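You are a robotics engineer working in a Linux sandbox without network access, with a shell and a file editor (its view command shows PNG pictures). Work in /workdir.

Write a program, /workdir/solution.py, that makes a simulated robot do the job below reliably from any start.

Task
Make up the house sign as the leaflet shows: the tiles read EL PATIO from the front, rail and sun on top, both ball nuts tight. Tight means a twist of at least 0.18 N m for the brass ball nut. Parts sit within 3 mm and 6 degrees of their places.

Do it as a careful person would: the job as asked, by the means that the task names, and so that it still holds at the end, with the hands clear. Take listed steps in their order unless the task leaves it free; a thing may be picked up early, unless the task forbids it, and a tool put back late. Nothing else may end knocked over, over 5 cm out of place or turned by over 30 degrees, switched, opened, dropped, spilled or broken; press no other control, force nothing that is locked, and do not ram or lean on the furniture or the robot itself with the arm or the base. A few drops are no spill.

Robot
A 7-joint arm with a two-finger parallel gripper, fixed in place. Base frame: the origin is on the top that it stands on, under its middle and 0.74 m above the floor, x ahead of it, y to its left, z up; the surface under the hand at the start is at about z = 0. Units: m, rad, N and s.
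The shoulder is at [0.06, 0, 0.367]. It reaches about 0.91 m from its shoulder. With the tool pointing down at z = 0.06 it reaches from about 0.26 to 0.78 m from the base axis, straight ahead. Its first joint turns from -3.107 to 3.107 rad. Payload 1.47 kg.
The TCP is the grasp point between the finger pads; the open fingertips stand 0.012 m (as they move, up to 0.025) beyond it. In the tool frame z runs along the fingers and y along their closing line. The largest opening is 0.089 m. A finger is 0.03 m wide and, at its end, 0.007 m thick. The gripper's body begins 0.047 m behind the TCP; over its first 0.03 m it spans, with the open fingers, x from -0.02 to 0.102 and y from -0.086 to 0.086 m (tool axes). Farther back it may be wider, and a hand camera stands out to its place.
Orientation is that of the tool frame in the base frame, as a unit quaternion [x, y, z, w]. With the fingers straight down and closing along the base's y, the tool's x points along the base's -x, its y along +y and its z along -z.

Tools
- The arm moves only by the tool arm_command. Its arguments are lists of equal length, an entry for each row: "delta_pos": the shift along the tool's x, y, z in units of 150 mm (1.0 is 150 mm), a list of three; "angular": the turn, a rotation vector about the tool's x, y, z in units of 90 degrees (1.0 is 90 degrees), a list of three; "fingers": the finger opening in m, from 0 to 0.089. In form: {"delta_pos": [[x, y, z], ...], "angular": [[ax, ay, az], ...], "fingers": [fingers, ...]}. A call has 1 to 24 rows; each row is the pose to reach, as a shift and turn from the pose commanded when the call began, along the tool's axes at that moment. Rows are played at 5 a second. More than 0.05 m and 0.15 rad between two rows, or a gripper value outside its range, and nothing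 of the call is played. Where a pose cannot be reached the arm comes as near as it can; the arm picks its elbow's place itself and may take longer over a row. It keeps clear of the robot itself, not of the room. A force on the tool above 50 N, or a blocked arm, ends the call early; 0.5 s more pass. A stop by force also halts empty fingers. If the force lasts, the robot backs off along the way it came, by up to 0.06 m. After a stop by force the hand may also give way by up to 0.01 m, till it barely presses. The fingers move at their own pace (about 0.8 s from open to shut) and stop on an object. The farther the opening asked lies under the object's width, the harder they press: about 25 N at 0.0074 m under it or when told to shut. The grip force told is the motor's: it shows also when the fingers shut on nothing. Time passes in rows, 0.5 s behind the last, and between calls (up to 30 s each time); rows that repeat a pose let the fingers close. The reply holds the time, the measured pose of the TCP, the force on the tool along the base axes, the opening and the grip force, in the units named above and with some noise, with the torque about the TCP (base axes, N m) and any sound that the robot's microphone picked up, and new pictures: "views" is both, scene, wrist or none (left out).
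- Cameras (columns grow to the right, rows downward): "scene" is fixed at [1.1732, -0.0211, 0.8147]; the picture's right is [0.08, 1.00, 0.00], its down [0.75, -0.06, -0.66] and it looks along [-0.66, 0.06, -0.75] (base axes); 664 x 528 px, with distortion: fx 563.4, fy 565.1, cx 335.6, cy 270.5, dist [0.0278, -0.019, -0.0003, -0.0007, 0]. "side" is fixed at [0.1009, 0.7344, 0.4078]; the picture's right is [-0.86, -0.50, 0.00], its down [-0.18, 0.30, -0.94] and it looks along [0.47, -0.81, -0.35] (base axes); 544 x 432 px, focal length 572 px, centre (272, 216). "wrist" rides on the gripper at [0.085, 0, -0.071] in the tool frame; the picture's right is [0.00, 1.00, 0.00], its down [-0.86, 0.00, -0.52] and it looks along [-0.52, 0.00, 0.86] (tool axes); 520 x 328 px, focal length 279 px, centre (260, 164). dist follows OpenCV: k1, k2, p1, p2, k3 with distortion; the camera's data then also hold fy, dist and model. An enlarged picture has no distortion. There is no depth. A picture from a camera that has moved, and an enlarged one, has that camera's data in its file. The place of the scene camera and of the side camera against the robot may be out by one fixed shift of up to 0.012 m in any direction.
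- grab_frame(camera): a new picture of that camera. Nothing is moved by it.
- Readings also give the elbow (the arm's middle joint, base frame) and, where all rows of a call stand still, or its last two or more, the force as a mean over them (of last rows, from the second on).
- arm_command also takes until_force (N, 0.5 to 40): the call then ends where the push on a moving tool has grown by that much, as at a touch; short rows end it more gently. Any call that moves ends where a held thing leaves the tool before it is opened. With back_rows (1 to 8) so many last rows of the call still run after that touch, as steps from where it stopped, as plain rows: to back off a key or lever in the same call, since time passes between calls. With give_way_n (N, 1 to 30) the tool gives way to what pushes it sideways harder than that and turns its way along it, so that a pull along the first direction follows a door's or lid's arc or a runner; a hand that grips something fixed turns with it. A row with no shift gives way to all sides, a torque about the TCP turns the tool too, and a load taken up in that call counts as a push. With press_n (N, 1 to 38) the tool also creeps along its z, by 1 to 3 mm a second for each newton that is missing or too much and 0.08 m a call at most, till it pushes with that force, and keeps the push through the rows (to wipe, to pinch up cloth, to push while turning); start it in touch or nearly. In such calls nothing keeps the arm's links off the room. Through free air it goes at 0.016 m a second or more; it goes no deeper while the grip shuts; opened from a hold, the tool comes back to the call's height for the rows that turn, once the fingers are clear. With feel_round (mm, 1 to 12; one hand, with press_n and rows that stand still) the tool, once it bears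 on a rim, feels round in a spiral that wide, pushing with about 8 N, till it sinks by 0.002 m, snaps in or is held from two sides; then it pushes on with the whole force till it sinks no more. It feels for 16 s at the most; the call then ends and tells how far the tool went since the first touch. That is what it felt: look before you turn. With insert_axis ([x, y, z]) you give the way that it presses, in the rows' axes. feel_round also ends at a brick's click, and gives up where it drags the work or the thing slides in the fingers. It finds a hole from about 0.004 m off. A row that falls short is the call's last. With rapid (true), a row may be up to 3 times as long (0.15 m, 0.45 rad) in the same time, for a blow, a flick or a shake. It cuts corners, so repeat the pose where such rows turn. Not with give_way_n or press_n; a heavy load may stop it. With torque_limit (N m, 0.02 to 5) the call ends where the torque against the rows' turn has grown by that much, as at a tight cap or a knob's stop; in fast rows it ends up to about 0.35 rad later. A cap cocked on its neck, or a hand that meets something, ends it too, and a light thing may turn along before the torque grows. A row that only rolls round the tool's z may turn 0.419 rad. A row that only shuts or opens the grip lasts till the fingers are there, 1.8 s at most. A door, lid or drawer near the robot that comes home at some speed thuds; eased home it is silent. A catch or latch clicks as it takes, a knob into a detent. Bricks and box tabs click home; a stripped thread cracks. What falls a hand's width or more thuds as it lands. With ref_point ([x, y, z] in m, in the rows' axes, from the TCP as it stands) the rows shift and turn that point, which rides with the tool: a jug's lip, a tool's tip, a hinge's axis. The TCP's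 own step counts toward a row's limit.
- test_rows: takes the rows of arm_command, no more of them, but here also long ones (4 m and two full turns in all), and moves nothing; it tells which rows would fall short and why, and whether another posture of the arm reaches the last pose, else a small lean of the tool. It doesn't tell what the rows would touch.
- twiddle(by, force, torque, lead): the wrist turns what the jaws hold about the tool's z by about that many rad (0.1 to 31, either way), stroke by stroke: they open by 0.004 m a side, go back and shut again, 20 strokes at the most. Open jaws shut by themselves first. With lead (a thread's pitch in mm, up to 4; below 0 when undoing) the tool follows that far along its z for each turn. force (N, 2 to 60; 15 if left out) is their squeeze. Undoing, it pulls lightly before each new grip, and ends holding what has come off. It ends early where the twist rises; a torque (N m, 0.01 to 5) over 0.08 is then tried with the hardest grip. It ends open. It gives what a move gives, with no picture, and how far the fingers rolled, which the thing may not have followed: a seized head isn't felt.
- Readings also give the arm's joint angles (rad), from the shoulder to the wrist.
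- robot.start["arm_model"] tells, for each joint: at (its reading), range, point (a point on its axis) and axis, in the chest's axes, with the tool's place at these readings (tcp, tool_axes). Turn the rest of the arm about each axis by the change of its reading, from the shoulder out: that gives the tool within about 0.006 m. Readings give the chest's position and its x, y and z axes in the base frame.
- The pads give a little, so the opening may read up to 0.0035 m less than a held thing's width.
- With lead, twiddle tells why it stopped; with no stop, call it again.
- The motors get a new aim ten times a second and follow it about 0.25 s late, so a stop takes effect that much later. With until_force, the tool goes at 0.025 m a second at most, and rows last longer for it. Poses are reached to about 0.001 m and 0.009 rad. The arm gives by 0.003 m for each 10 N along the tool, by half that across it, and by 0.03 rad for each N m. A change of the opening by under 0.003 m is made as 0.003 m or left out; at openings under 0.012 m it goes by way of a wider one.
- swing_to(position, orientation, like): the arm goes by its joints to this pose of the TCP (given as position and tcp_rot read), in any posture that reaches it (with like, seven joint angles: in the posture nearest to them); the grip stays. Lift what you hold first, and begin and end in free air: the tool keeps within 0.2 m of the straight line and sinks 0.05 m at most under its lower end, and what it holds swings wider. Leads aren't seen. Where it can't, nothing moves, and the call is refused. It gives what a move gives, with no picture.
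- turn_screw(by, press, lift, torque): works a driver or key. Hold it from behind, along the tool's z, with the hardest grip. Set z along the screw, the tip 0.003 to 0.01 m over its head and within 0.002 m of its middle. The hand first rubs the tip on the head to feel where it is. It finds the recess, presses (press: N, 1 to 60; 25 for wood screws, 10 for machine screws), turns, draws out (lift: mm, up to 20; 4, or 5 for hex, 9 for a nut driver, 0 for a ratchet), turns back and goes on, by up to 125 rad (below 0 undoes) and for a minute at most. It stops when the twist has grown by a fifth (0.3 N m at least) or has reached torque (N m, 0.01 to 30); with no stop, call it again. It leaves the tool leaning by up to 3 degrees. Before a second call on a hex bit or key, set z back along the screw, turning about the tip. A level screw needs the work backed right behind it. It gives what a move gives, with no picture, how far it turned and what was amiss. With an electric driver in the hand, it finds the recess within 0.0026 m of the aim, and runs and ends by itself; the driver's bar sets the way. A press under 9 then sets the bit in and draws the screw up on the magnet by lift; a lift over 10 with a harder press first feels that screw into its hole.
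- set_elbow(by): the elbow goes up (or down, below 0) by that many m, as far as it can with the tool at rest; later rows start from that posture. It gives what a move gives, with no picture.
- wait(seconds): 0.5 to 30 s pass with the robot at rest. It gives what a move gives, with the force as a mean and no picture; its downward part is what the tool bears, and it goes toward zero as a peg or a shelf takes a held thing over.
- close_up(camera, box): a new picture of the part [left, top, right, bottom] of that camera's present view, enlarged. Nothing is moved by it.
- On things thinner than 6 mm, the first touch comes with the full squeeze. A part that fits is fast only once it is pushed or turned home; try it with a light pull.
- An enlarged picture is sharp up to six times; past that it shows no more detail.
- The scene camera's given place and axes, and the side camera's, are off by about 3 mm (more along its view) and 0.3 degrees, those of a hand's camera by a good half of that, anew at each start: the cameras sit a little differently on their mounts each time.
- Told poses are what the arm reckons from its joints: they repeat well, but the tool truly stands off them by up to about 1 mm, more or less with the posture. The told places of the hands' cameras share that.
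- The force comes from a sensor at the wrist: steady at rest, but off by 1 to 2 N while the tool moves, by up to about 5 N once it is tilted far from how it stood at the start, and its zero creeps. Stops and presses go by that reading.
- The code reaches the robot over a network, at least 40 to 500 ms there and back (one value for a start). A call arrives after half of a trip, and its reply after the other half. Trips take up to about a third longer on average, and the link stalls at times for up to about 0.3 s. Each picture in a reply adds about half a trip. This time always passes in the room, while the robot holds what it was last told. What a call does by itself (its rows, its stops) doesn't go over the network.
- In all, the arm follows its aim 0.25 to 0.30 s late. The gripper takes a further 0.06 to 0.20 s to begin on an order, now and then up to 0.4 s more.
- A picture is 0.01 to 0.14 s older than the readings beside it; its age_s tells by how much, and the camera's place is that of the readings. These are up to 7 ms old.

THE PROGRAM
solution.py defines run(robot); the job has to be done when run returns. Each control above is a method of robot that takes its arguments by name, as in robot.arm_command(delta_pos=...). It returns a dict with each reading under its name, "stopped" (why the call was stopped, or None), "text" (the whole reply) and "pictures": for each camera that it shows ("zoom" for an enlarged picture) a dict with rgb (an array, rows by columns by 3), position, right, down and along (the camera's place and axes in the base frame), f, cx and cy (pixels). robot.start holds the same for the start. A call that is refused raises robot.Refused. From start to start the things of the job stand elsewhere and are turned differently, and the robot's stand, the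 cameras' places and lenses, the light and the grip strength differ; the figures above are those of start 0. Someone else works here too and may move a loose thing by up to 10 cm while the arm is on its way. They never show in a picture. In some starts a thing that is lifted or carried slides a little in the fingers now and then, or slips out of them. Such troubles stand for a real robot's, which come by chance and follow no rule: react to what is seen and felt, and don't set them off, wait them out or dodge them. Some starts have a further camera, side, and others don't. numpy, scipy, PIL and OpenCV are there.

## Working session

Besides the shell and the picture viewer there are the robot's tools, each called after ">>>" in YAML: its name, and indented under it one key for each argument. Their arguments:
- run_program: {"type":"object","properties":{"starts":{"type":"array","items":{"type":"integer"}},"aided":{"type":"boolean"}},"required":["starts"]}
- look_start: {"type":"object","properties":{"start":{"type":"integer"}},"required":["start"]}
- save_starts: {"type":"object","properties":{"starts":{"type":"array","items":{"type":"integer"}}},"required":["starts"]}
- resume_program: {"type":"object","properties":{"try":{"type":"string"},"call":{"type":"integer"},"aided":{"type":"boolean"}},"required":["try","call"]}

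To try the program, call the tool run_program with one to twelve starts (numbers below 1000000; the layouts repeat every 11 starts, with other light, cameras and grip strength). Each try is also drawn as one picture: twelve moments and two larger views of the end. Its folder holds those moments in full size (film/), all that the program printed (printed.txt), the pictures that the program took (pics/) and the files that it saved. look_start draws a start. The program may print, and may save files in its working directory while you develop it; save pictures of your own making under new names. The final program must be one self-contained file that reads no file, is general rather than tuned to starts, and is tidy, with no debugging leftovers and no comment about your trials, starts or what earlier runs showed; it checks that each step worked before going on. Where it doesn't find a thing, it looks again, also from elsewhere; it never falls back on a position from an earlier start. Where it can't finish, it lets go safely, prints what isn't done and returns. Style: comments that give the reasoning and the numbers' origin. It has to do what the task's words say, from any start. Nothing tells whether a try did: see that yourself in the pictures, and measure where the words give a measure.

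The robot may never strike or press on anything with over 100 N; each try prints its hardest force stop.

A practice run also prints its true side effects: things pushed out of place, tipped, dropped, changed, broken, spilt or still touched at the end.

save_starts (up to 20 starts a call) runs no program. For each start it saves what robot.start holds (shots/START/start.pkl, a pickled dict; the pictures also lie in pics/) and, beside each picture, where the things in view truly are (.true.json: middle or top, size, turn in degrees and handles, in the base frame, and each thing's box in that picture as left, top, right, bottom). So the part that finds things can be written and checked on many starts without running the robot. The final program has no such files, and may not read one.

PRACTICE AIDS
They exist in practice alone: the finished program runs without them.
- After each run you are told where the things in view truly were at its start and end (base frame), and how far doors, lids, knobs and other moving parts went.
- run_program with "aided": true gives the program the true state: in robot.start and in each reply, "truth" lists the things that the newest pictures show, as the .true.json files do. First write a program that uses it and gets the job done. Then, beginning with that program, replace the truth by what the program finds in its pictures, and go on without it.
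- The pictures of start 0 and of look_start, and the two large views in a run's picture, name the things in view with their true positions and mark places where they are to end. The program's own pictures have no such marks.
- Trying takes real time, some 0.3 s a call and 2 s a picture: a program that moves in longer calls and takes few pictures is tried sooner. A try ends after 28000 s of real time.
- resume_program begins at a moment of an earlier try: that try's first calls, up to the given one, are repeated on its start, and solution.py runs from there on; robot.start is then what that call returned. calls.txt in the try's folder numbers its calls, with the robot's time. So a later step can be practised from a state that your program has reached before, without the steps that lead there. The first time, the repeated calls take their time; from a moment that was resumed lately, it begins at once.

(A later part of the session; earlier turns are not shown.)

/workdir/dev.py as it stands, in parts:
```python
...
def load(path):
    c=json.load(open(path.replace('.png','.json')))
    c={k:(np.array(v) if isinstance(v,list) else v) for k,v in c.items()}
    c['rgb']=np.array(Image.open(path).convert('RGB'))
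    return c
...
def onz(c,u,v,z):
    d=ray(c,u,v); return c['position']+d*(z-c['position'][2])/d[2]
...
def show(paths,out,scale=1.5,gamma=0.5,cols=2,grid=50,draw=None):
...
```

View /workdir/pics/m1.png

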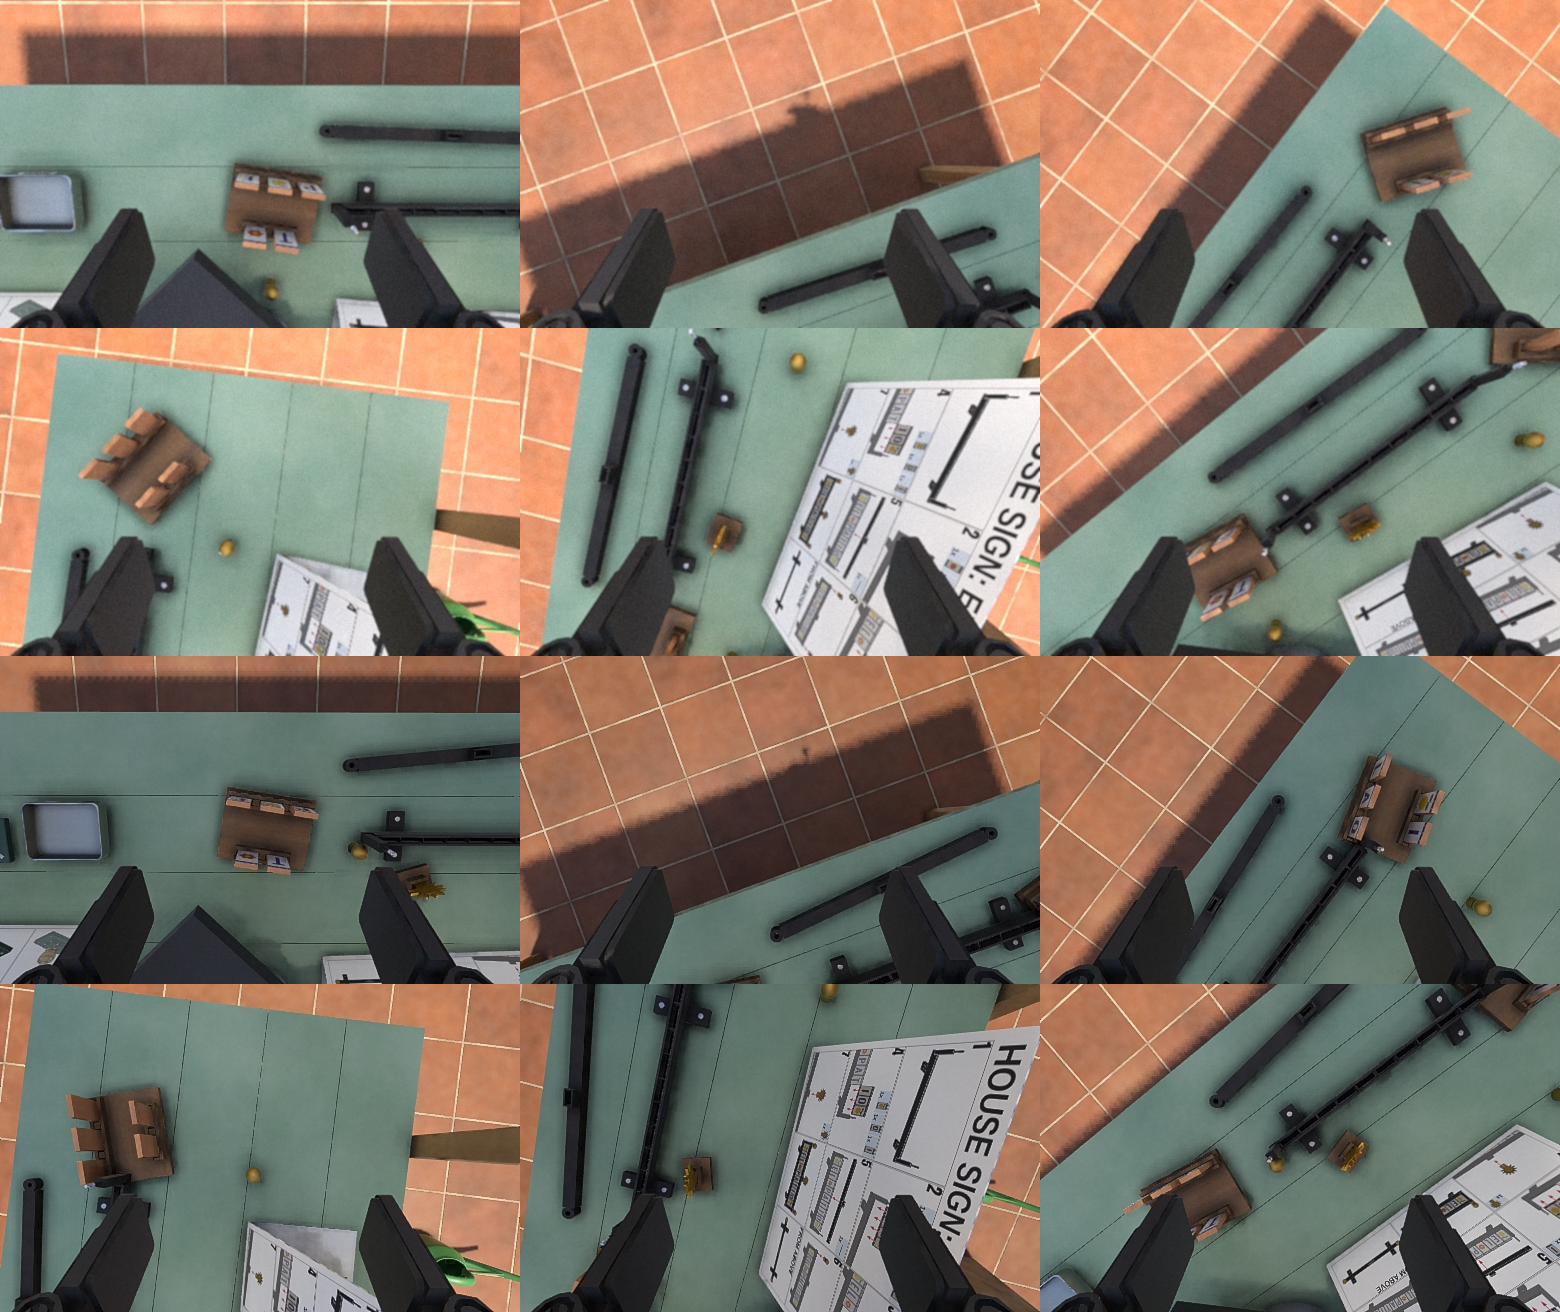

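```bash
mkdir -p /workdir/src; cd /workdir; cat > src/a_head.py <<'EOF'
"""Make up the house sign: ten tiles, the top rail, two ball nuts and the sun.

The hand camera finds every part by fitting the outline of a simple solid model to
its pictures. Each part is looked at again just before it is gripped, measured once
more in the fingers, and set down by touch. Lengths are in m, angles in rad.
"""
import cv2
import numpy as np
from scipy.optimize import linear_sum_assignment
from scipy.spatial.transform import Rotation

UP = np.array([0.0, 0.0, 1.0])
DEG = np.pi / 180


class Trouble(Exception):
    """A step did not work; the text says which."""


# --------------------------------------------------------------------------------------
# Poses, as 4 x 4 matrices
# --------------------------------------------------------------------------------------

def shift(x=0.0, y=0.0, z=0.0):
    pose = np.eye(4)
    pose[:3, 3] = x, y, z
    return pose


def turn(x=0.0, y=0.0, z=0.0):
    """The turn by a rotation vector."""
    pose = np.eye(4)
    pose[:3, :3] = cv2.Rodrigues(np.array([x, y, z], float))[0]
    return pose


def inverse(pose):
    back = np.eye(4)
    back[:3, :3] = pose[:3, :3].T
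    back[:3, 3] = -pose[:3, :3].T @ pose[:3, 3]
    return back


def carry(pose, points):
    return np.asarray(points, float) @ pose[:3, :3].T + pose[:3, 3]


def rotation_vector(pose):
    return Rotation.from_matrix(pose[:3, :3]).as_rotvec()


def heading(pose):
    return np.arctan2(pose[1, 0], pose[0, 0])


def wrapped(angle):
    return (angle + np.pi) % (2 * np.pi) - np.pi


def on_table(x, y, yaw=0.0):
    return shift(x, y) @ turn(z=yaw)


def raised(pose, height):
    return shift(z=height) @ pose


def pointing_down(yaw, lean=0.0):
    """The tool with its x (the camera's side) toward yaw; a lean swings the fingers that way."""
    return turn(z=yaw) @ turn(x=np.pi) @ turn(y=lean)


def between(first, last, share):
    pose = first @ turn(*share * rotation_vector(inverse(first) @ last))
    pose[:3, 3] = first[:3, 3] + share * (last[:3, 3] - first[:3, 3])
    return pose


def gap(first, last):
    """Distance and angle between two poses."""
    step = inverse(first) @ last
    return np.linalg.norm(step[:3, 3]), np.linalg.norm(rotation_vector(step))


EOF
cat > src/c_vision.py <<'EOF'
# --------------------------------------------------------------------------------------
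# Pictures and outline fitting
# --------------------------------------------------------------------------------------

# Weights on log red, green and blue that make a material stand out from the green table.
# Steps in such a sum do not depend on exposure or colour cast.
DARK = np.array([-0.33, -0.33, -0.33])
WOOD = np.array([1.0, -1.0, 0.0])
CLAY = np.array([1.4, -0.8, 0.0])
BRASS = np.array([0.5, 0.2, -0.7])
WEAKEST_EDGE = 0.10        # about a quarter of the step that these materials make


class View:
    """An undistorted picture and its camera; x runs right, y down and z along the view."""

    def __init__(self, picture, correction=np.eye(4), tool=None, hidden=()):
        self.rgb = picture["rgb"]
        self.log = np.log(self.rgb.astype(np.float32) + 8)    # the offset tames grain in the dark
        self.f = picture["f"]
        self.middle = np.array([picture["cx"], picture["cy"]]) - 0.5    # in array indices
        self.size = np.array(self.rgb.shape[1::-1])
        self.told = shift(*picture["position"])
        axes = np.column_stack([picture["right"], picture["down"], picture["along"]])
        self.told[:3, :3] = Rotation.from_matrix(axes).as_matrix()
        self.pose = self.told @ correction
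        self.tool = tool
        self.hidden = list(hidden)      # solids that ride with the camera: the fingers

    def project(self, points, pose=None):
        """Pixels and depths of points."""
        pose = self.pose if pose is None else pose
        local = (points - pose[:3, 3]) @ pose[:3, :3]
        depth = np.maximum(local[..., 2], 0.004)
        return self.middle + self.f * local[..., :2] / depth[..., None], depth

    def shows(self, pixels, border=2):
        return np.all((pixels >= border) & (pixels <= self.size - 1 - border), axis=-1)

    def hull(self, solid):
        """Indices and pixels of a solid's outline, and the outward normals of its sides."""
        pixels = self.project(solid)[0]
        index = cv2.convexHull(pixels.astype(np.float32), returnPoints=False)[:, 0]
        corners = pixels[index]
        sides = np.roll(corners, -1, axis=0) - corners
        normals = sides[:, ::-1] * [1, -1] / (np.linalg.norm(sides, axis=1)[:, None] + 1e-9)
        return index, corners, normals

    def cover(self, solids):
        """Mask of the pixels that the solids cover."""
        mask = np.zeros(self.rgb.shape[:2], np.uint8)
        for solid in solids:
            corners = np.clip(self.hull(solid)[1], -2e4, 2e4)
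            cv2.fillConvexPoly(mask, np.round(corners * 8).astype(np.int32), 1, shift=3)
        return mask


def sample(image, pixels):
    """Bilinear values of an image at a grid of pixels."""
    pixels = pixels.astype(np.float32)
    return cv2.remap(image, pixels[..., 0], pixels[..., 1], cv2.INTER_LINEAR,
                     borderMode=cv2.BORDER_REPLICATE)


def within(hull, pixels, margin=0.0):
    _, corners, normals = hull
    return (pixels @ normals.T - np.sum(corners * normals, axis=1)).max(axis=1) < margin


def outline(view, solids, blockers, spacing=5):
    """Points on the joint outline of convex solids, leaving out what blockers overlap.

    A point is given by two vertices and its share of the way between them, so that it
    moves with the model. Returns these, and the point's outward normal in the picture.
    """
    hulls = [view.hull(solid) for solid in solids]
    others = [view.hull(solid) for solid in list(blockers) + view.hidden]
    found, offset = [], 0
    for solid, hull in zip(solids, hulls):
        index, corners, normals = hull
        after = np.roll(index, -1)
        lengths = np.linalg.norm(np.roll(corners, -1, axis=0) - corners, axis=1)
        ends = np.cumsum(lengths)
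        way = np.arange(spacing / 2, min(ends[-1], 2e4), spacing)
        side = np.searchsorted(ends, way)
        share = 1 - (ends[side] - way) / lengths[side]
        points = solid[index[side]] * (1 - share[:, None]) + solid[after[side]] * share[:, None]
        pixels = view.project(points)[0]
        free = view.shows(pixels, 4)
        for other in hulls:
            if other is not hull:
                free &= ~within(other, pixels + 2 * normals[side])
        for other in others:
            free &= ~within(other, pixels, 4)
        found.append(np.column_stack([index[side] + offset, after[side] + offset, share,
                                      normals[side]])[free])
        offset += len(solid)
    found = np.vstack(found)
    return found[:, 0].astype(int), found[:, 1].astype(int), found[:, 2:3], found[:, 3:]


def nearest_edges(image, pixels, normals, reach):
    """How many pixels along each normal the image falls most steeply, and by how much."""
    half = int(np.ceil(reach.max())) + 4
    steps = np.arange(-half, half + 1)
    profiles = sample(image, pixels[:, None] + steps[None, :, None] * normals[:, None])
    fall = profiles[:, :-4] - profiles[:, 4:]
    steps = steps[2:-2]
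    liking = fall * np.exp(-0.5 * (steps / reach[:, None]) ** 2) * (np.abs(steps) <= reach[:, None])
    rows, best = np.arange(len(fall)), np.argmax(liking[:, 1:-1], axis=1) + 1
    before, peak, after = (fall[rows, best + k] for k in (-1, 0, 1))
    bend = np.minimum(before + after - 2 * peak, -1e-6)
    is_edge = (peak >= before) & (peak >= after)
    return steps[best] + np.clip(0.5 * (before - after) / bend, -1, 1), peak * is_edge


def fit_outline(views, model, leeway, material, reach, blockers=(), camera=None):
    """Fit a model's outline to the edges in the views, searching ever more narrowly.

    model(values, view) gives the solids; the values start at zero and are expected within
    their leeway. camera(values, view) may give the camera's pose. Returns the values and
    the share of the outline that then lies on an edge.
    """
    leeway = np.array(leeway, float)
    values = np.zeros(len(leeway))
    images = [cv2.GaussianBlur(view.log @ material.astype(np.float32), (0, 0), 1.0)
              for view in views]

    def pixels_of(trial, view, first, second, share):
        vertices = np.vstack(model(trial, view))
        points = vertices[first] * (1 - share) + vertices[second] * share
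        return view.project(points, camera(trial, view) if camera else None)

    agreement = 0.0
    for width in np.geomspace(reach, 0.0008, 7):
        misses, slopes, scales, total = [], [], [], 0
        for view, image in zip(views, images):
            if camera:
                view.pose = camera(values, view)
            *points, normals = outline(view, model(values, view), blockers)
            if len(normals) == 0:
                continue
            pixels, depth = pixels_of(values, view, *points)
            size = depth / view.f
            miss, strength = nearest_edges(image, pixels, normals, np.clip(width / size, 2.5, 90))
            good = strength > WEAKEST_EDGE
            slope = [np.sum((pixels_of(values + step, view, *points)[0] - pixels) * normals, axis=1)
                     for step in np.diag(leeway * 1e-3)]
            misses.append((miss * size)[good])
            slopes.append((np.array(slope).T * size[:, None] * 1e3)[good])
            scales.append(np.maximum(size, width / 3)[good])
            total += len(good)
        if sum(map(len, misses)) < 12:
            return values, 0.0
        miss, slope, scale = np.concatenate(misses), np.vstack(slopes), np.concatenate(scales)
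        step = np.zeros(len(values))
        for _ in range(8):       # least squares with Cauchy weights, so that stray edges count little
            weight = 1 / (scale ** 2 + (miss - slope @ step) ** 2)
            weighted = slope.T * weight
            step = np.linalg.solve(weighted @ slope + np.eye(len(step)),
                                   weighted @ miss - values / leeway)
        values = values + step * leeway
        agreement = np.sum(np.abs(miss - slope @ step) < scale + 0.0003) / total
    return values, agreement


EOF
cat > src/b_shapes0.py <<'EOF'
def box(x, y, z):
    """Corners of a box; each argument is a range, or half a width about zero."""
    ranges = [(-side, side) if np.isscalar(side) else side for side in (x, y, z)]
    return np.array(np.meshgrid(*ranges, indexing="ij"), float).reshape(3, -1).T


def cylinder(radius, z, x=0.0, y=0.0):
    angles = np.arange(32) * np.pi / 16
    return np.array([[x + radius * np.cos(a), y + radius * np.sin(a), height]
                     for height in z for a in angles])


def ball(radius, z):
    heights = np.linspace(-1, 1, 500)
    angles = np.arange(500) * 2.39996          # the golden angle spreads the points evenly
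    rings = np.sqrt(1 - heights ** 2)
    return radius * np.column_stack([rings * np.cos(angles), rings * np.sin(angles), heights]) + z * UP


def placed(pose, solids):
    return [carry(pose, solid) for solid in solids]
EOF
cat >> dev.py <<'EOF'
def overlay(V,views,solids_fn,out,scale=1.2,cols=3,gamma=0.6,blockers=()):
    def draw(k,im):
        v=views[k]; S=solids_fn(v)
        a,b,t,n=V['outline'](v,S,blockers); X=np.vstack(S); px=v.project(X[a]*(1-t)+X[b]*t)[0]
        for p in (px+0.5)*scale-0.5: cv2.circle(im,(int(p[0]*8),int(p[1]*8)),6,(255,0,255),-1,cv2.LINE_AA,3)
    show([v.rgb for v in views],out,scale,gamma,cols,0,draw)
def src(*names):
    V={}
    for n in names: exec(compile(open(f'/workdir/src/{n}.py').read(),n,'exec'),V)
    return V
EOF
cat > m_frame.py <<'EOF'
from dev import *
V=src('a_head','b_shapes0','c_vision'); globals().update(V)
P='runs/006_start0/pics/'; Q='runs/004_start0/pics/'
files=[P+f'{k}_zoom.png' for k in ('050','052','055','059','062','064')]+[Q+f'{k}_zoom.png' for k in ('008','012','018','019','023')]
views=[View(load(f)) for f in files]
names='bx by bz wx wz px pw pz pr pinz fx fw fy fz'.split()
g0=np.array([0.214,0.0097,0.012,0.196,0.028,0.204,0.007,0.087,0.0028,0.107,0.149,0.013,0.045,0.008])
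x0=np.array([0.5187,-0.0264,np.radians(134.7)])
def shape(g):
    bx,by,bz,wx,wz,px,pw,pz,pr,pinz,fx,fw,fy,fz=g
    S=[box(bx,by,(0,bz)),box(wx,by,(bz,wz))]
    for s in (-1,1):
        S+=[box((s*px-pw,s*px+pw),pw,(bz,pz)),cylinder(pr,(pz,pinz),s*px),box((s*fx-fw,s*fx+fw),fy,(0,fz))]
    return S
c0=np.zeros(6)
for reach in (0.006,0.003,0.002):
    def model(x,v): return placed(on_table(*(x0+x[:3])),shape(g0+x[9:]))
    def cam(x,v): return v.told@shift(*(c0+x[3:9])[:3])@turn(*(c0+x[3:9])[3:])
    x,ag=fit_outline(views,model,[.005,.005,.02]+[.002]*3+[.004]*3+[.003]*len(g0),DARK,reach,camera=cam)
    x0=x0+x[:3];c0=c0+x[3:9];g0=g0+x[9:]
    print(ag,x0,c0*1000,dict(zip(names,(g0*1000).round(2).tolist())))
overlay(V,[views[i] for i in (0,1,2,4,5,7,8,9,10)],lambda v:model(x*0,v),'pics/m1.png',1.1)
EOF
python3 m_frame.py
```

```text
0.5229581470946769 [ 0.5153 -0.023   2.3568] [ 0.0676 -4.5862  3.3368 -2.4291 -2.2326  2.1038] {'bx': 211.58, 'by': 6.68, 'bz': 20.21, 'wx': 194.55, 'wz': 29.47, 'px': 205.95, 'pw': 5.52, 'pz': 80.13, 'pr': 1.11, 'pinz': 97.63, 'fx': 151.58, 'fw': 16.26, 'fy': 48.45, 'fz': -0.55}
0.543788933675339 [ 0.5151 -0.0228  2.3567] [-0.0249 -5.0087  2.9346 -4.3349 -1.8328  2.1149] {'bx': 211.57, 'by': 6.67, 'bz': 29.15, 'wx': 194.97, 'wz': 29.55, 'px': 206.38, 'pw': 5.52, 'pz': 79.79, 'pr': 1.17, 'pinz': 97.26, 'fx': 151.86, 'fw': 16.2, 'fy': 47.99, 'fz': -1.84}
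0.5818815331010453 [ 0.5151 -0.0227  2.3569] [-0.1975 -4.2505  4.3342 -0.3598 -1.2636  1.9289] {'bx': 211.24, 'by': 6.62, 'bz': 29.41, 'wx': 194.97, 'wz': 29.42, 'px': 206.05, 'pw': 5.5, 'pz': 79.36, 'pr': 1.08, 'pinz': 96.9, 'fx': 152.05, 'fw': 16.29, 'fy': 47.89, 'fz': -3.09}
```

View /workdir/pics/m1.png

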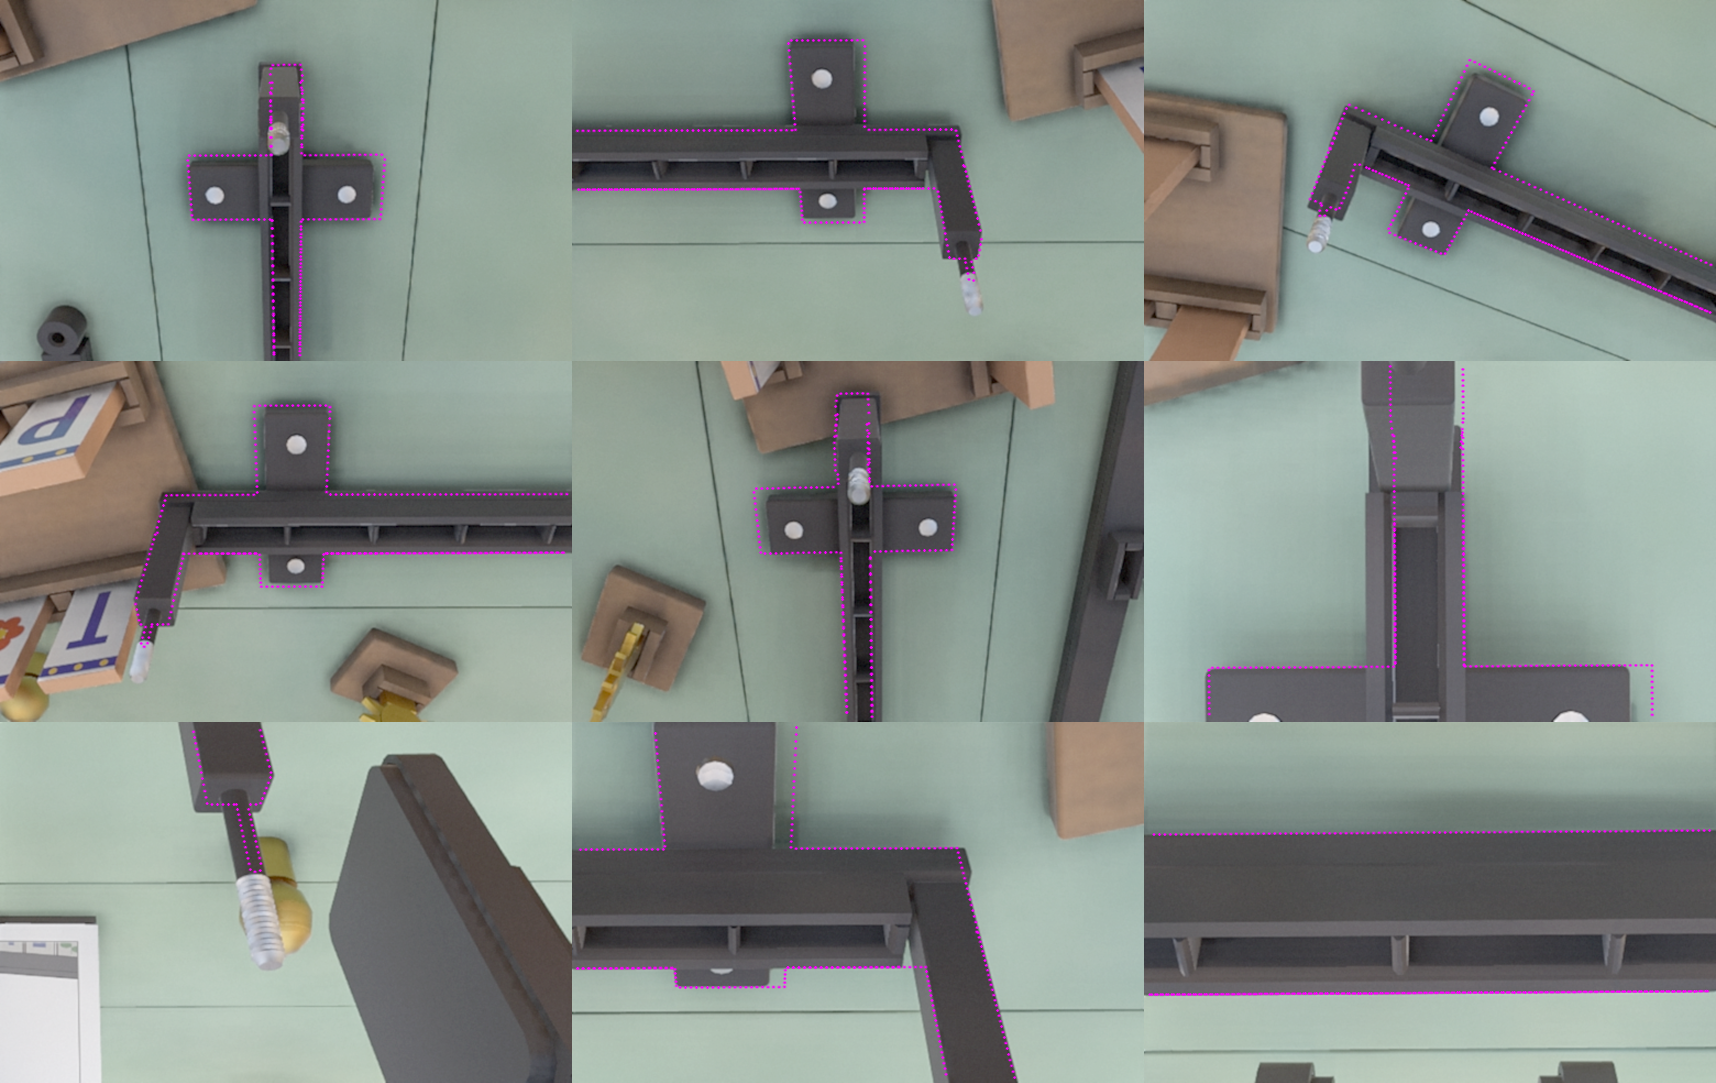

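```bash
cd /workdir; python3 - <<'EOF'
s=open('m_frame.py').read()
s=s.replace("for reach in (0.006,0.003,0.002):","for reach,k in ((0.015,1e-3),(0.006,1e-2),(0.004,1),(0.002,1),(0.0015,1)):").replace("[.003]*len(g0)","[.003*k]*len(g0)").replace("[.002]*3+[.004]*3","[.002*k]*3+[.004*k]*3")
open('m_frame.py','w').write(s)
EOF
python3 m_frame.py
```

```text
0.26351638995317156 [ 0.5147 -0.0235  2.3735] [-0.0001 -0.0002 -0.      0.0002  0.0001 -0.    ] {'bx': 214.0, 'by': 9.7, 'bz': 12.0, 'wx': 196.0, 'wz': 28.0, 'px': 204.0, 'pw': 7.0, 'pz': 87.0, 'pr': 2.8, 'pinz': 107.0, 'fx': 149.0, 'fw': 13.0, 'fy': 45.0, 'fz': 8.0}
0.30562659846547313 [ 0.5145 -0.0235  2.374 ] [-0.0062 -0.0214 -0.0005  0.0196  0.007  -0.0064] {'bx': 214.0, 'by': 9.67, 'bz': 12.0, 'wx': 196.0, 'wz': 28.02, 'px': 204.0, 'pw': 6.86, 'pz': 87.01, 'pr': 2.77, 'pinz': 107.0, 'fx': 149.01, 'fw': 13.0, 'fy': 45.01, 'fz': 8.01}
0.4682804674457429 [ 0.5153 -0.0218  2.363 ] [-2.0985 -0.9883 -2.3682 -7.7098  6.1705 -1.1132] {'bx': 212.57, 'by': 6.71, 'bz': 20.39, 'wx': 195.15, 'wz': 37.05, 'px': 204.52, 'pw': 6.76, 'pz': 88.36, 'pr': 2.63, 'pinz': 104.87, 'fx': 149.86, 'fw': 13.63, 'fy': 45.62, 'fz': 10.22}
0.4632 [ 0.5154 -0.0217  2.3639] [ -2.4975  -1.7288  -3.1609 -10.8451   7.8073  -1.5881] {'bx': 212.25, 'by': 6.7, 'bz': 29.62, 'wx': 195.3, 'wz': 37.12, 'px': 204.65, 'pw': 6.77, 'pz': 88.68, 'pr': 2.66, 'pinz': 105.16, 'fx': 149.85, 'fw': 13.62, 'fy': 45.72, 'fz': 10.64}
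0.496513249651325 [ 0.5154 -0.0217  2.3638] [ -2.6415  -1.9363  -3.6518 -11.5371   8.4949  -1.2923] {'bx': 211.63, 'by': 6.65, 'bz': 37.11, 'wx': 195.3, 'wz': 37.12, 'px': 204.71, 'pw': 6.79, 'pz': 88.71, 'pr': 2.69, 'pinz': 105.16, 'fx': 149.79, 'fw': 13.66, 'fy': 45.74, 'fz': 10.61}
```

```bash
cd /workdir; python3 - <<'EOF'
from dev import *
P='runs/006_start0/pics/'
for k in ('050','052','055','059','062','064'):
    c=load(P+k+'_zoom.png'); g=c['rgb'].astype(float).min(2)
    m=(g>140).astype(np.uint8); n,l,st,ce=cv2.connectedComponentsWithStats(m)
    print(k,c['position'],[ (onz(c,*(ce[i]+0.5),0.010)[:2]*1000).round(1).tolist() for i in range(1,n) if 100<st[i,4]<400 and abs(st[i,2]-st[i,3])<5])
EOF
```

```text
050 [ 0.6932 -0.1993  0.2952] [[644.7, -103.5], [599.4, -149.4]]
052 [ 0.7361 -0.0357  0.2654] [[645.4, -104.7], [599.4, -150.8]]
055 [ 0.5949 -0.2404  0.2878] [[599.7, -149.0], [645.5, -102.7]]
059 [0.4681 0.0287 0.2954] [[433.0, 108.3], [387.4, 62.4]]
062 [0.5111 0.1913 0.2653] [[432.6, 106.7]]
064 [0.3328 0.1637 0.2877] [[434.8, 107.3], [389.3, 62.0]]
```

```bash
cd /workdir; python3 - <<'EOF'
s=open('m_frame.py').read()
s=s[:s.index('c0=np.zeros(6)')]
exec(s)
model=lambda x,v: placed(on_table(*(x0+x[:3])),shape(g0))
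for i,v in enumerate(views):
    x,ag=fit_outline([v],model,[.005,.005,.02],DARK,0.012); print(i,x0+x,ag)
v=views[0]; a,b,t,n=outline(v,model(np.zeros(3),v),[]); X=np.vstack(model(np.zeros(3),v)); px,d=v.project(X[a]*(1-t)+X[b]*t)
img=cv2.GaussianBlur(v.log@DARK.astype(np.float32),(0,0),1)
m,s=nearest_edges(img,px,n,np.full(len(n),25.))
print(np.c_[px,n,m,s][::8])
EOF
```

```text
0 [ 0.5159 -0.0211  2.36  ] 0.5720930232558139
1 [ 0.5141 -0.0252  2.3653] 0.329004329004329
2 [ 0.5181 -0.0192  2.3563] 0.39069767441860465
3 [ 0.5093 -0.0275  2.3116] 0.2722371967654987
4 [ 0.5133 -0.0237  2.3532] 0.4107883817427386
5 [ 0.518  -0.0209  2.3581] 0.6050420168067226
6 [ 0.5205 -0.0246  2.3609] 0.968503937007874
7 [ 0.5177 -0.0229  2.3608] 0.75
8 [ 0.5136 -0.0249  2.3803] 0.7
9 [ 0.5121 -0.0288  2.3672] 0.4765957446808511
10 [ 0.5131 -0.032   2.3602] 0.5024390243902439
[[281.7728  43.7179   0.9998   0.0219 -12.6419   0.0437]
 [280.3547 108.3225   0.9998   0.0219 -10.0526   0.2936]
 [278.0369 213.91     0.9998   0.0219 -16.1856   0.8561]
 [276.9526 263.305    0.9998   0.0219 -13.6707   0.9087]
 [275.9571 308.6515   0.9998   0.0219 -13.1607   0.7872]
 [243.5823 295.2505  -1.       0.0084  -5.9137   1.143 ]
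 [243.1892 248.7245  -1.       0.0084  -1.159    0.6391]
 [242.7605 197.9874  -1.       0.0084  -5.0196   0.856 ]
 [241.8423  89.3298  -1.       0.0084   7.042    0.6437]
 [248.7091  36.5005   0.0036  -1.     -20.4592   0.4604]
 [282.2516  88.2908   0.9997   0.0231  -8.1219   0.2786]
 [279.6401 201.3999   0.9997   0.0231 -17.6859   0.7906]
 [278.4273 253.9279   0.9997   0.0231 -11.1783   0.2277]
 [277.3188 301.9362   0.9997   0.0231 -14.6093   1.1844]
 [242.8809 298.8531  -1.       0.0091  -6.5741   1.1136]
 [242.4398 250.5583  -1.       0.0091  -1.7987   0.5727]
 [241.9571 197.7022  -1.       0.0091  -5.8229   0.8597]
 [240.9326  83.8966  -0.9911  -0.1333   6.0129   0.2351]
 [281.9047 100.463    0.9997   0.023  -11.1004   0.2527]
 [345.2093 155.8444   0.9971   0.076   -5.9038   0.3813]
 [336.5431 189.2538  -0.0031   1.       7.4089   0.3306]
 [296.5562 189.1292  -0.0031   1.       8.77     0.2443]
 [221.5559 188.8955  -0.0031   1.      15.4372   0.2905]
 [181.5425 188.7709  -0.0031   1.      10.2602   0.4555]
 [176.1478 152.2237  -0.998    0.0627   5.5765   0.4788]
 [203.3773 138.357    0.0033  -1.      -2.9246   0.3389]
 [283.3849 138.6179   0.0033  -1.       0.0412   0.4238]
 [323.3749 138.7483   0.0033  -1.      -0.2969   0.3655]]
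```

```bash
cd /workdir; cat > cstat.py <<'EOF'
from dev import *
import glob
V=src('a_head','b_shapes0','c_vision'); globals().update(V)
def truth(st):
    seen={}
    for c in ('scene','wrist','side'):
        for t in json.load(open(f'shots/{st%11}/pics/000_{c}.true.json'))['things']: seen[(t['name'],tuple(t['centre']))]=t
    return list(seen.values())
if __name__=='__main__':
  for st in range(6):
    S={}; tabs=[]
    for f in sorted(glob.glob(f'runs/007_start{st}/pics/*wrist.png'))[1:]:
        v=View(load(f)); rgb=v.rgb.astype(np.float32)+1
        g=(rgb[...,1]>rgb[...,0]*1.1)&(rgb[...,1]>rgb[...,2]*0.95)&(rgb[...,1]>50)
        tab=np.median(rgb[g],0); tabs.append(tab.tolist()); rel=cv2.GaussianBlur(rgb,(0,0),0.8)/tab
        def add(n,P):
            px=v.project(P)[0]; ok=v.shows(px)&((px[:,1]<200)|(abs(px[:,0]-260)<90))
            if ok.any(): S.setdefault(n,[]).append(sample(rel,px[ok][None])[0])
        for t in truth(st):
            T=on_table(*t['centre'][:2],t['yaw']*DEG); n=t['name']
            if n=='top rail': add('rail',carry(T,[[x,0,0.02] for x in np.linspace(-.19,.19,20)]))
            if 'nut' in n: add('nut',carry(T,[[x,y,0.029] for x in (-.007,0,.007) for y in (-.007,0,.007)]))
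            if 'sun' in n: add('sun',carry(T,[[x,0,z] for x in (-.007,0,.007) for z in (.04,.05)]))
            if n[-4:]=='tile': add('clay',carry(T,[[x,0,0.087] for x in (-.007,0,.007)]))
            if n=='letter a tile': add('wood',carry(T,[[x,0.04,0.012] for x in (-.05,0,.05)]))
            if n=='top rail': add('table',carry(T,[[x,y,0.0] for x in np.linspace(-.1,.1,5) for y in (-.03,.03)]))
    print(st,np.array(tabs).astype(int).tolist())
    for n,a in sorted(S.items()):
        a=np.vstack(a); F=np.c_[a[:,1],np.log(a[:,0]/a[:,1]),np.log(a[:,2]/a[:,1])]
        print('  ',n.ljust(6),'G',np.percentile(F[:,0],[10,50,90]).round(2),'r',np.percentile(F[:,1],[10,50,90]).round(2),'b',np.percentile(F[:,2],[10,50,90]).round(2))
EOF
python3 cstat.py
```

```text
0 [[117, 138, 123], [108, 132, 120], [106, 129, 116], [123, 147, 132], [119, 142, 126], [106, 126, 112]]
   clay   G [0.88 0.92 1.02] r [0.47 0.5  0.54] b [-0.19 -0.15 -0.12]
   nut    G [0.58 0.72 0.92] r [0.3  0.37 0.43] b [-0.67 -0.55 -0.44]
   rail   G [0.29 0.34 0.36] r [0.19 0.22 0.26] b [0.15 0.18 0.21]
   sun    G [0.4  0.56 0.6 ] r [0.43 0.5  0.54] b [-0.96 -0.75 -0.61]
   table  G [0.84 0.91 0.98] r [-0.03 -0.01  0.02] b [-0.01  0.02  0.03]
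   wood   G [0.56 0.58 0.75] r [0.45 0.47 0.51] b [-0.17 -0.14 -0.1 ]
1 [[118, 143, 129], [100, 122, 113], [118, 145, 134], [139, 168, 154], [124, 149, 134], [124, 148, 133]]
   clay   G [0.85 0.95 1.05] r [0.48 0.51 0.54] b [-0.2  -0.16 -0.13]
   nut    G [0.57 0.71 0.99] r [0.29 0.37 0.42] b [-0.64 -0.54 -0.44]
   rail   G [0.28 0.34 0.38] r [0.17 0.21 0.24] b [0.16 0.19 0.22]
   sun    G [0.34 0.5  0.68] r [0.43 0.49 0.55] b [-1.09 -0.82 -0.58]
   table  G [0.9  0.93 1.04] r [-0.03 -0.01  0.  ] b [0.   0.03 0.05]
   wood   G [0.53 0.56 0.61] r [0.35 0.45 0.48] b [-0.16 -0.13 -0.01]
2 [[94, 115, 106], [91, 114, 108], [98, 123, 115], [107, 131, 122], [95, 116, 106], [102, 125, 114]]
   clay   G [0.86 0.92 0.98] r [0.5  0.52 0.55] b [-0.19 -0.15 -0.13]
   nut    G [0.58 0.72 0.94] r [0.36 0.39 0.47] b [-0.72 -0.57 -0.48]
   rail   G [0.27 0.31 0.33] r [0.18 0.22 0.26] b [0.16 0.2  0.23]
   sun    G [0.37 0.42 0.47] r [0.52 0.55 0.64] b [-1.06 -0.9  -0.79]
   table  G [0.84 0.88 0.95] r [-0.02 -0.    0.02] b [0.   0.03 0.05]
   wood   G [0.36 0.51 0.53] r [0.36 0.46 0.48] b [-0.15 -0.13  0.02]
3 [[111, 134, 122], [112, 138, 129], [116, 143, 132], [110, 135, 125], [106, 130, 118], [113, 137, 123]]
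   clay   G [0.63 0.89 0.98] r [0.48 0.52 0.59] b [-0.23 -0.16 -0.13]
   nut    G [0.56 0.72 0.96] r [0.31 0.38 0.42] b [-0.66 -0.53 -0.45]
   rail   G [0.28 0.33 0.35] r [0.19 0.22 0.25] b [0.16 0.19 0.22]
   sun    G [0.4  0.44 0.56] r [0.51 0.53 0.54] b [-0.94 -0.87 -0.83]
   table  G [0.84 0.91 0.98] r [-0.02 -0.    0.02] b [-0.    0.03  0.05]
   wood   G [0.28 0.51 0.54] r [0.36 0.47 0.48] b [-0.15 -0.13  0.06]
4 [[131, 157, 141], [122, 151, 140], [130, 161, 147], [144, 174, 159], [136, 164, 148], [125, 151, 137]]
   clay   G [0.83 0.89 0.96] r [0.42 0.5  0.53] b [-0.18 -0.15 -0.12]
   nut    G [0.53 0.74 0.94] r [0.31 0.38 0.43] b [-0.62 -0.54 -0.38]
   rail   G [0.26 0.33 0.36] r [0.19 0.21 0.25] b [0.15 0.18 0.21]
   sun    G [0.4  0.51 0.6 ] r [0.46 0.51 0.54] b [-1.01 -0.79 -0.5 ]
   table  G [0.84 0.9  0.97] r [-0.03 -0.01  0.02] b [-0.    0.02  0.04]
   wood   G [0.54 0.56 0.58] r [0.43 0.45 0.46] b [-0.12 -0.12 -0.1 ]
5 [[109, 133, 120], [114, 140, 130], [120, 150, 139], [115, 142, 130], [110, 133, 120], [114, 138, 125]]
   clay   G [0.83 0.9  0.97] r [0.45 0.52 0.54] b [-0.18 -0.15 -0.12]
   nut    G [0.59 0.67 0.89] r [0.2  0.37 0.41] b [-0.65 -0.51 -0.26]
   rail   G [0.25 0.33 0.37] r [0.19 0.22 0.25] b [0.15 0.18 0.22]
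   sun    G [0.4  0.42 0.47] r [0.47 0.49 0.52] b [-0.99 -0.72 -0.44]
   table  G [0.84 0.9  1.01] r [-0.03 -0.    0.02] b [0.   0.02 0.04]
   wood   G [0.55 0.57 0.61] r [0.45 0.46 0.47] b [-0.13 -0.13 -0.11]
```

```bash
cd /workdir; python3 - <<'EOF'
s=open('src/c_vision.py').read()
a=s.index('# Weights on log red'); b=s.index('class View')
s=s[:a]+'''# Colours are taken relative to the table's green in the same picture, which removes
# exposure and colour cast. So measured, (red, green, blue) is about (1, 1, 1) for the
# table, (0.4, 0.33, 0.4) for black iron, (0.9, 0.55, 0.5) for wood, (1.5, 0.9, 0.8) for
# the tiles' bare clay and (1.0, 0.7, 0.4) for brass. Each material below is a map from 0
# to 1, with its ramp set between the material and what may lie beside it.

def relative_colour(rgb):
    colour = cv2.GaussianBlur(rgb.astype(np.float32) + 1, (0, 0), 0.8)
    coarse = cv2.blur(colour, (7, 7))[::4, ::4].reshape(-1, 3)
    coarse = coarse[coarse[:, 1] > 0.6 * np.median(coarse[:, 1])]
    greenness = np.log(coarse[:, 1] / np.maximum(coarse[:, 0], 0.9 * coarse[:, 2]))
    table = coarse[greenness > np.percentile(greenness, 93) - 0.07]
    return colour / np.median(table, axis=0)


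def ramp(value, nothing, full):
    return np.clip((value - nothing) / (full - nothing), 0, 1)


def black(red, green, blue):
    return ramp(0.6 * red + 0.4 * green, 0.78, 0.45)


def iron(red, green, blue):
    """Black, and not just a shaded brown."""
    return black(red, green, blue) * ramp(red / blue, 1.5, 1.25)


def not_table(red, green, blue):
    return ramp(np.maximum(red, blue) - green, 0.06, 0.22)


def brass(red, green, blue):
    return ramp(blue / green, 0.80, 0.66) * ramp(red / green, 1.1, 1.25)


def wood(red, green, blue):
    """Wood and clay, which differ only in brightness."""
    return ramp(red / green, 1.25, 1.45) * ramp(blue / green, 0.66, 0.78) * ramp(blue / green, 1.1, 1.0)


def clay(red, green, blue):
    return ramp(2 * red - green, 1.3, 1.8)


WEAKEST_EDGE = 0.2        # step in a material's map over four pixels


'''+s[b:]
s=s.replace('''        self.log = np.log(self.rgb.astype(np.float32) + 8)    # the offset tames grain in the dark
''','''        self.colour = relative_colour(self.rgb)
''')
s=s.replace('''    def shows(self''','''    def map(self, material):
        return material(*cv2.split(self.colour))

    def shows(self''')
s=s.replace('''    images = [cv2.GaussianBlur(view.log @ material.astype(np.float32), (0, 0), 1.0)
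              for view in views]
''','''    images = [cv2.GaussianBlur(view.map(material), (0, 0), 1.2) for view in views]
''')
s=s.replace('''    rows, best = np.arange(len(fall)), np.argmax(liking[:, 1:-1], axis=1) + 1
    before, peak, after = (fall[rows, best + k] for k in (-1, 0, 1))
    bend = np.minimum(before + after - 2 * peak, -1e-6)
    is_edge = (peak >= before) & (peak >= after)
    return steps[best] + np.clip(0.5 * (before - after) / bend, -1, 1), peak * is_edge
''','''    liking = liking[:, 1:-1] * (fall[:, 1:-1] >= np.maximum(fall[:, :-2], fall[:, 2:]))
    rows, best = np.arange(len(fall)), np.argmax(liking, axis=1) + 1
    before, peak, after = (fall[rows, best + k] for k in (-1, 0, 1))
    bend = np.minimum(before + after - 2 * peak, -1e-6)      # a parabola finds the peak between pixels
    return steps[best] + np.clip(0.5 * (before - after) / bend, -1, 1), peak * (liking.max(axis=1) > 0)
''')
open('src/c_vision.py','w').write(s)
EOF
sed -i 's/DARK/black/' m_frame.py; python3 m_frame.py
```

```text
0.357024106400665 [ 0.517  -0.0211  2.3562] [-0.0003 -0.0004 -0.      0.0004 -0.0003  0.0001] {'bx': 214.0, 'by': 9.7, 'bz': 12.0, 'wx': 196.0, 'wz': 28.0, 'px': 204.0, 'pw': 7.0, 'pz': 87.0, 'pr': 2.8, 'pinz': 107.0, 'fx': 149.0, 'fw': 13.0, 'fy': 45.0, 'fz': 8.0}
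0.37922403003754696 [ 0.5171 -0.0211  2.3562] [-0.0391 -0.0417 -0.0031  0.0432 -0.0483  0.013 ] {'bx': 213.99, 'by': 9.8, 'bz': 12.0, 'wx': 196.0, 'wz': 28.0, 'px': 204.0, 'pw': 6.83, 'pz': 87.01, 'pr': 2.79, 'pinz': 107.0, 'fx': 148.99, 'fw': 13.02, 'fy': 45.02, 'fz': 8.01}
0.615993665874901 [ 0.5169 -0.0208  2.3562] [ 0.2852 -1.1317 -3.3027 -4.5785 -2.6841  3.4528] {'bx': 212.29, 'by': 9.66, 'bz': 33.4, 'wx': 195.78, 'wz': 34.68, 'px': 204.65, 'pw': 6.78, 'pz': 88.09, 'pr': 2.81, 'pinz': 104.61, 'fx': 147.62, 'fw': 16.7, 'fy': 48.83, 'fz': 6.8}
0.6448202959830867 [ 0.5169 -0.0208  2.3563] [ 0.2758 -1.3401 -4.3907 -6.4182 -2.697   3.3204] {'bx': 212.49, 'by': 9.66, 'bz': 35.03, 'wx': 195.78, 'wz': 35.04, 'px': 204.84, 'pw': 6.81, 'pz': 88.56, 'pr': 2.81, 'pinz': 105.12, 'fx': 147.45, 'fw': 16.63, 'fy': 48.91, 'fz': 7.24}
0.6456276445698167 [ 0.5169 -0.0208  2.3563] [ 0.2743 -1.4171 -4.5965 -6.8117 -2.6966  3.3157] {'bx': 212.54, 'by': 9.67, 'bz': 35.06, 'wx': 195.78, 'wz': 35.06, 'px': 204.88, 'pw': 6.81, 'pz': 88.61, 'pr': 2.81, 'pinz': 105.2, 'fx': 147.43, 'fw': 16.63, 'fy': 48.94, 'fz': 7.28}
```

View /workdir/pics/m1.png

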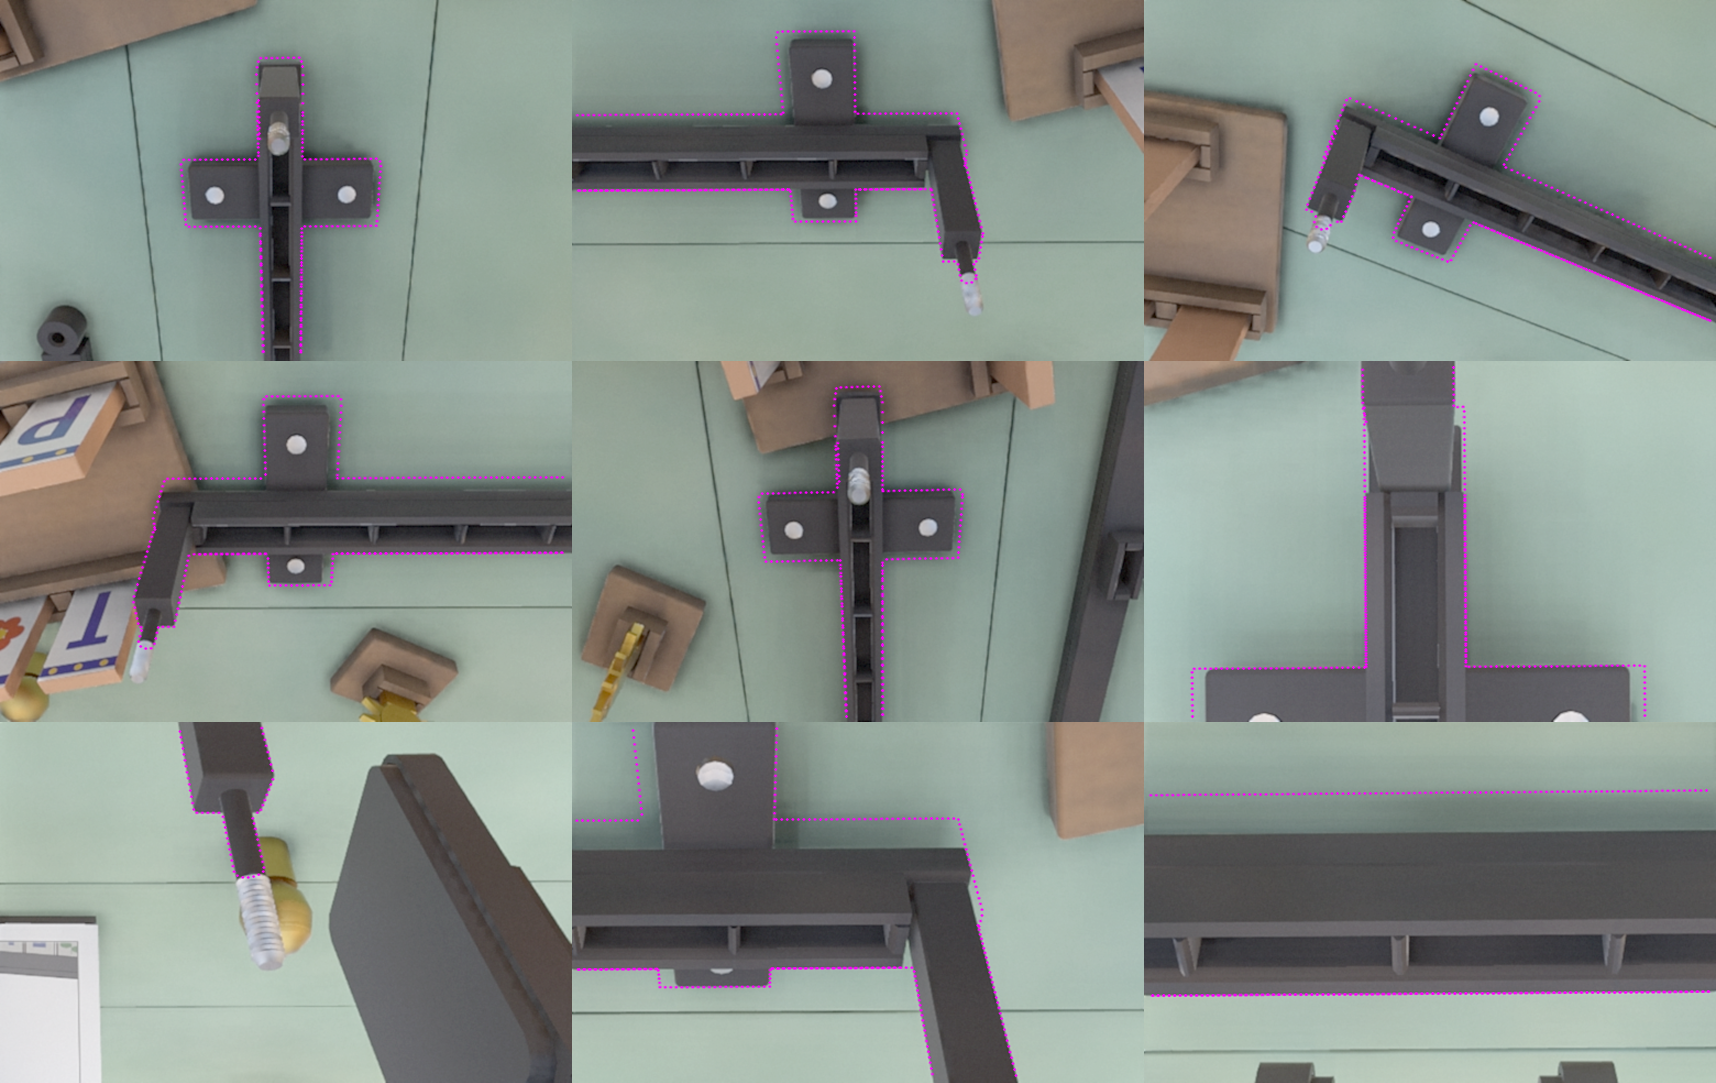

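```bash
cd /workdir; python3 - <<'EOF'
from dev import *
V=src('a_head','b_shapes0','c_vision'); globals().update(V)
v=View(load('runs/006_start0/pics/052_zoom.png'))
print(v.colour[70,186:204].T.round(2)); print(v.colour[104:122,100].T.round(2)); print(v.colour[164:180,100].T.round(2))
v=View(load('runs/006_start0/pics/050_zoom.png'))
print(v.colour[165,160:180].T.round(2)); print(v.colour[260,225:243].T.round(2))
EOF
```

```text
[[0.68 0.66 0.63 0.6  0.58 0.55 0.52 0.48 0.44 0.43 0.43 0.45 0.46 0.42 0.38 0.37 0.37 0.36]
 [0.7  0.68 0.65 0.62 0.59 0.56 0.54 0.5  0.46 0.45 0.44 0.44 0.43 0.38 0.33 0.3  0.29 0.29]
 [0.72 0.7  0.67 0.65 0.62 0.59 0.56 0.53 0.49 0.47 0.47 0.48 0.49 0.45 0.39 0.37 0.36 0.35]]
[[0.62 0.59 0.55 0.52 0.48 0.44 0.4  0.36 0.35 0.33 0.31 0.31 0.31 0.31 0.31 0.3  0.3  0.29]
 [0.62 0.59 0.56 0.53 0.49 0.45 0.41 0.38 0.36 0.34 0.31 0.29 0.28 0.26 0.26 0.25 0.24 0.24]
 [0.64 0.61 0.57 0.54 0.51 0.47 0.42 0.39 0.37 0.35 0.32 0.31 0.31 0.3  0.29 0.29 0.28 0.28]]
[[0.31 0.36 0.42 0.46 0.46 0.45 0.46 0.52 0.65 0.74 0.76 0.77 0.78 0.79 0.81 0.83]
 [0.24 0.28 0.33 0.36 0.37 0.37 0.39 0.47 0.61 0.71 0.75 0.77 0.78 0.79 0.8  0.82]
 [0.28 0.33 0.39 0.42 0.43 0.43 0.43 0.5  0.63 0.72 0.75 0.76 0.77 0.78 0.79 0.81]]
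[[0.76 0.73 0.7  0.66 0.63 0.6  0.57 0.53 0.5  0.49 0.5  0.5  0.44 0.38 0.37 0.37 0.36 0.35 0.36 0.37]
 [0.79 0.76 0.72 0.69 0.65 0.62 0.59 0.55 0.52 0.49 0.47 0.44 0.36 0.3  0.29 0.3  0.29 0.29 0.29 0.3 ]
 [0.84 0.81 0.78 0.74 0.7  0.67 0.63 0.59 0.56 0.53 0.52 0.49 0.41 0.36 0.35 0.36 0.36 0.36 0.37 0.37]]
[[0.83 0.81 0.79 0.78 0.77 0.75 0.73 0.7  0.68 0.66 0.65 0.65 0.59 0.47 0.38 0.36 0.37 0.37]
 [0.82 0.79 0.78 0.78 0.77 0.74 0.72 0.69 0.67 0.66 0.65 0.63 0.57 0.43 0.33 0.3  0.3  0.3 ]
 [0.85 0.83 0.81 0.8  0.79 0.77 0.74 0.72 0.7  0.68 0.67 0.66 0.6  0.48 0.39 0.37 0.37 0.38]]
```

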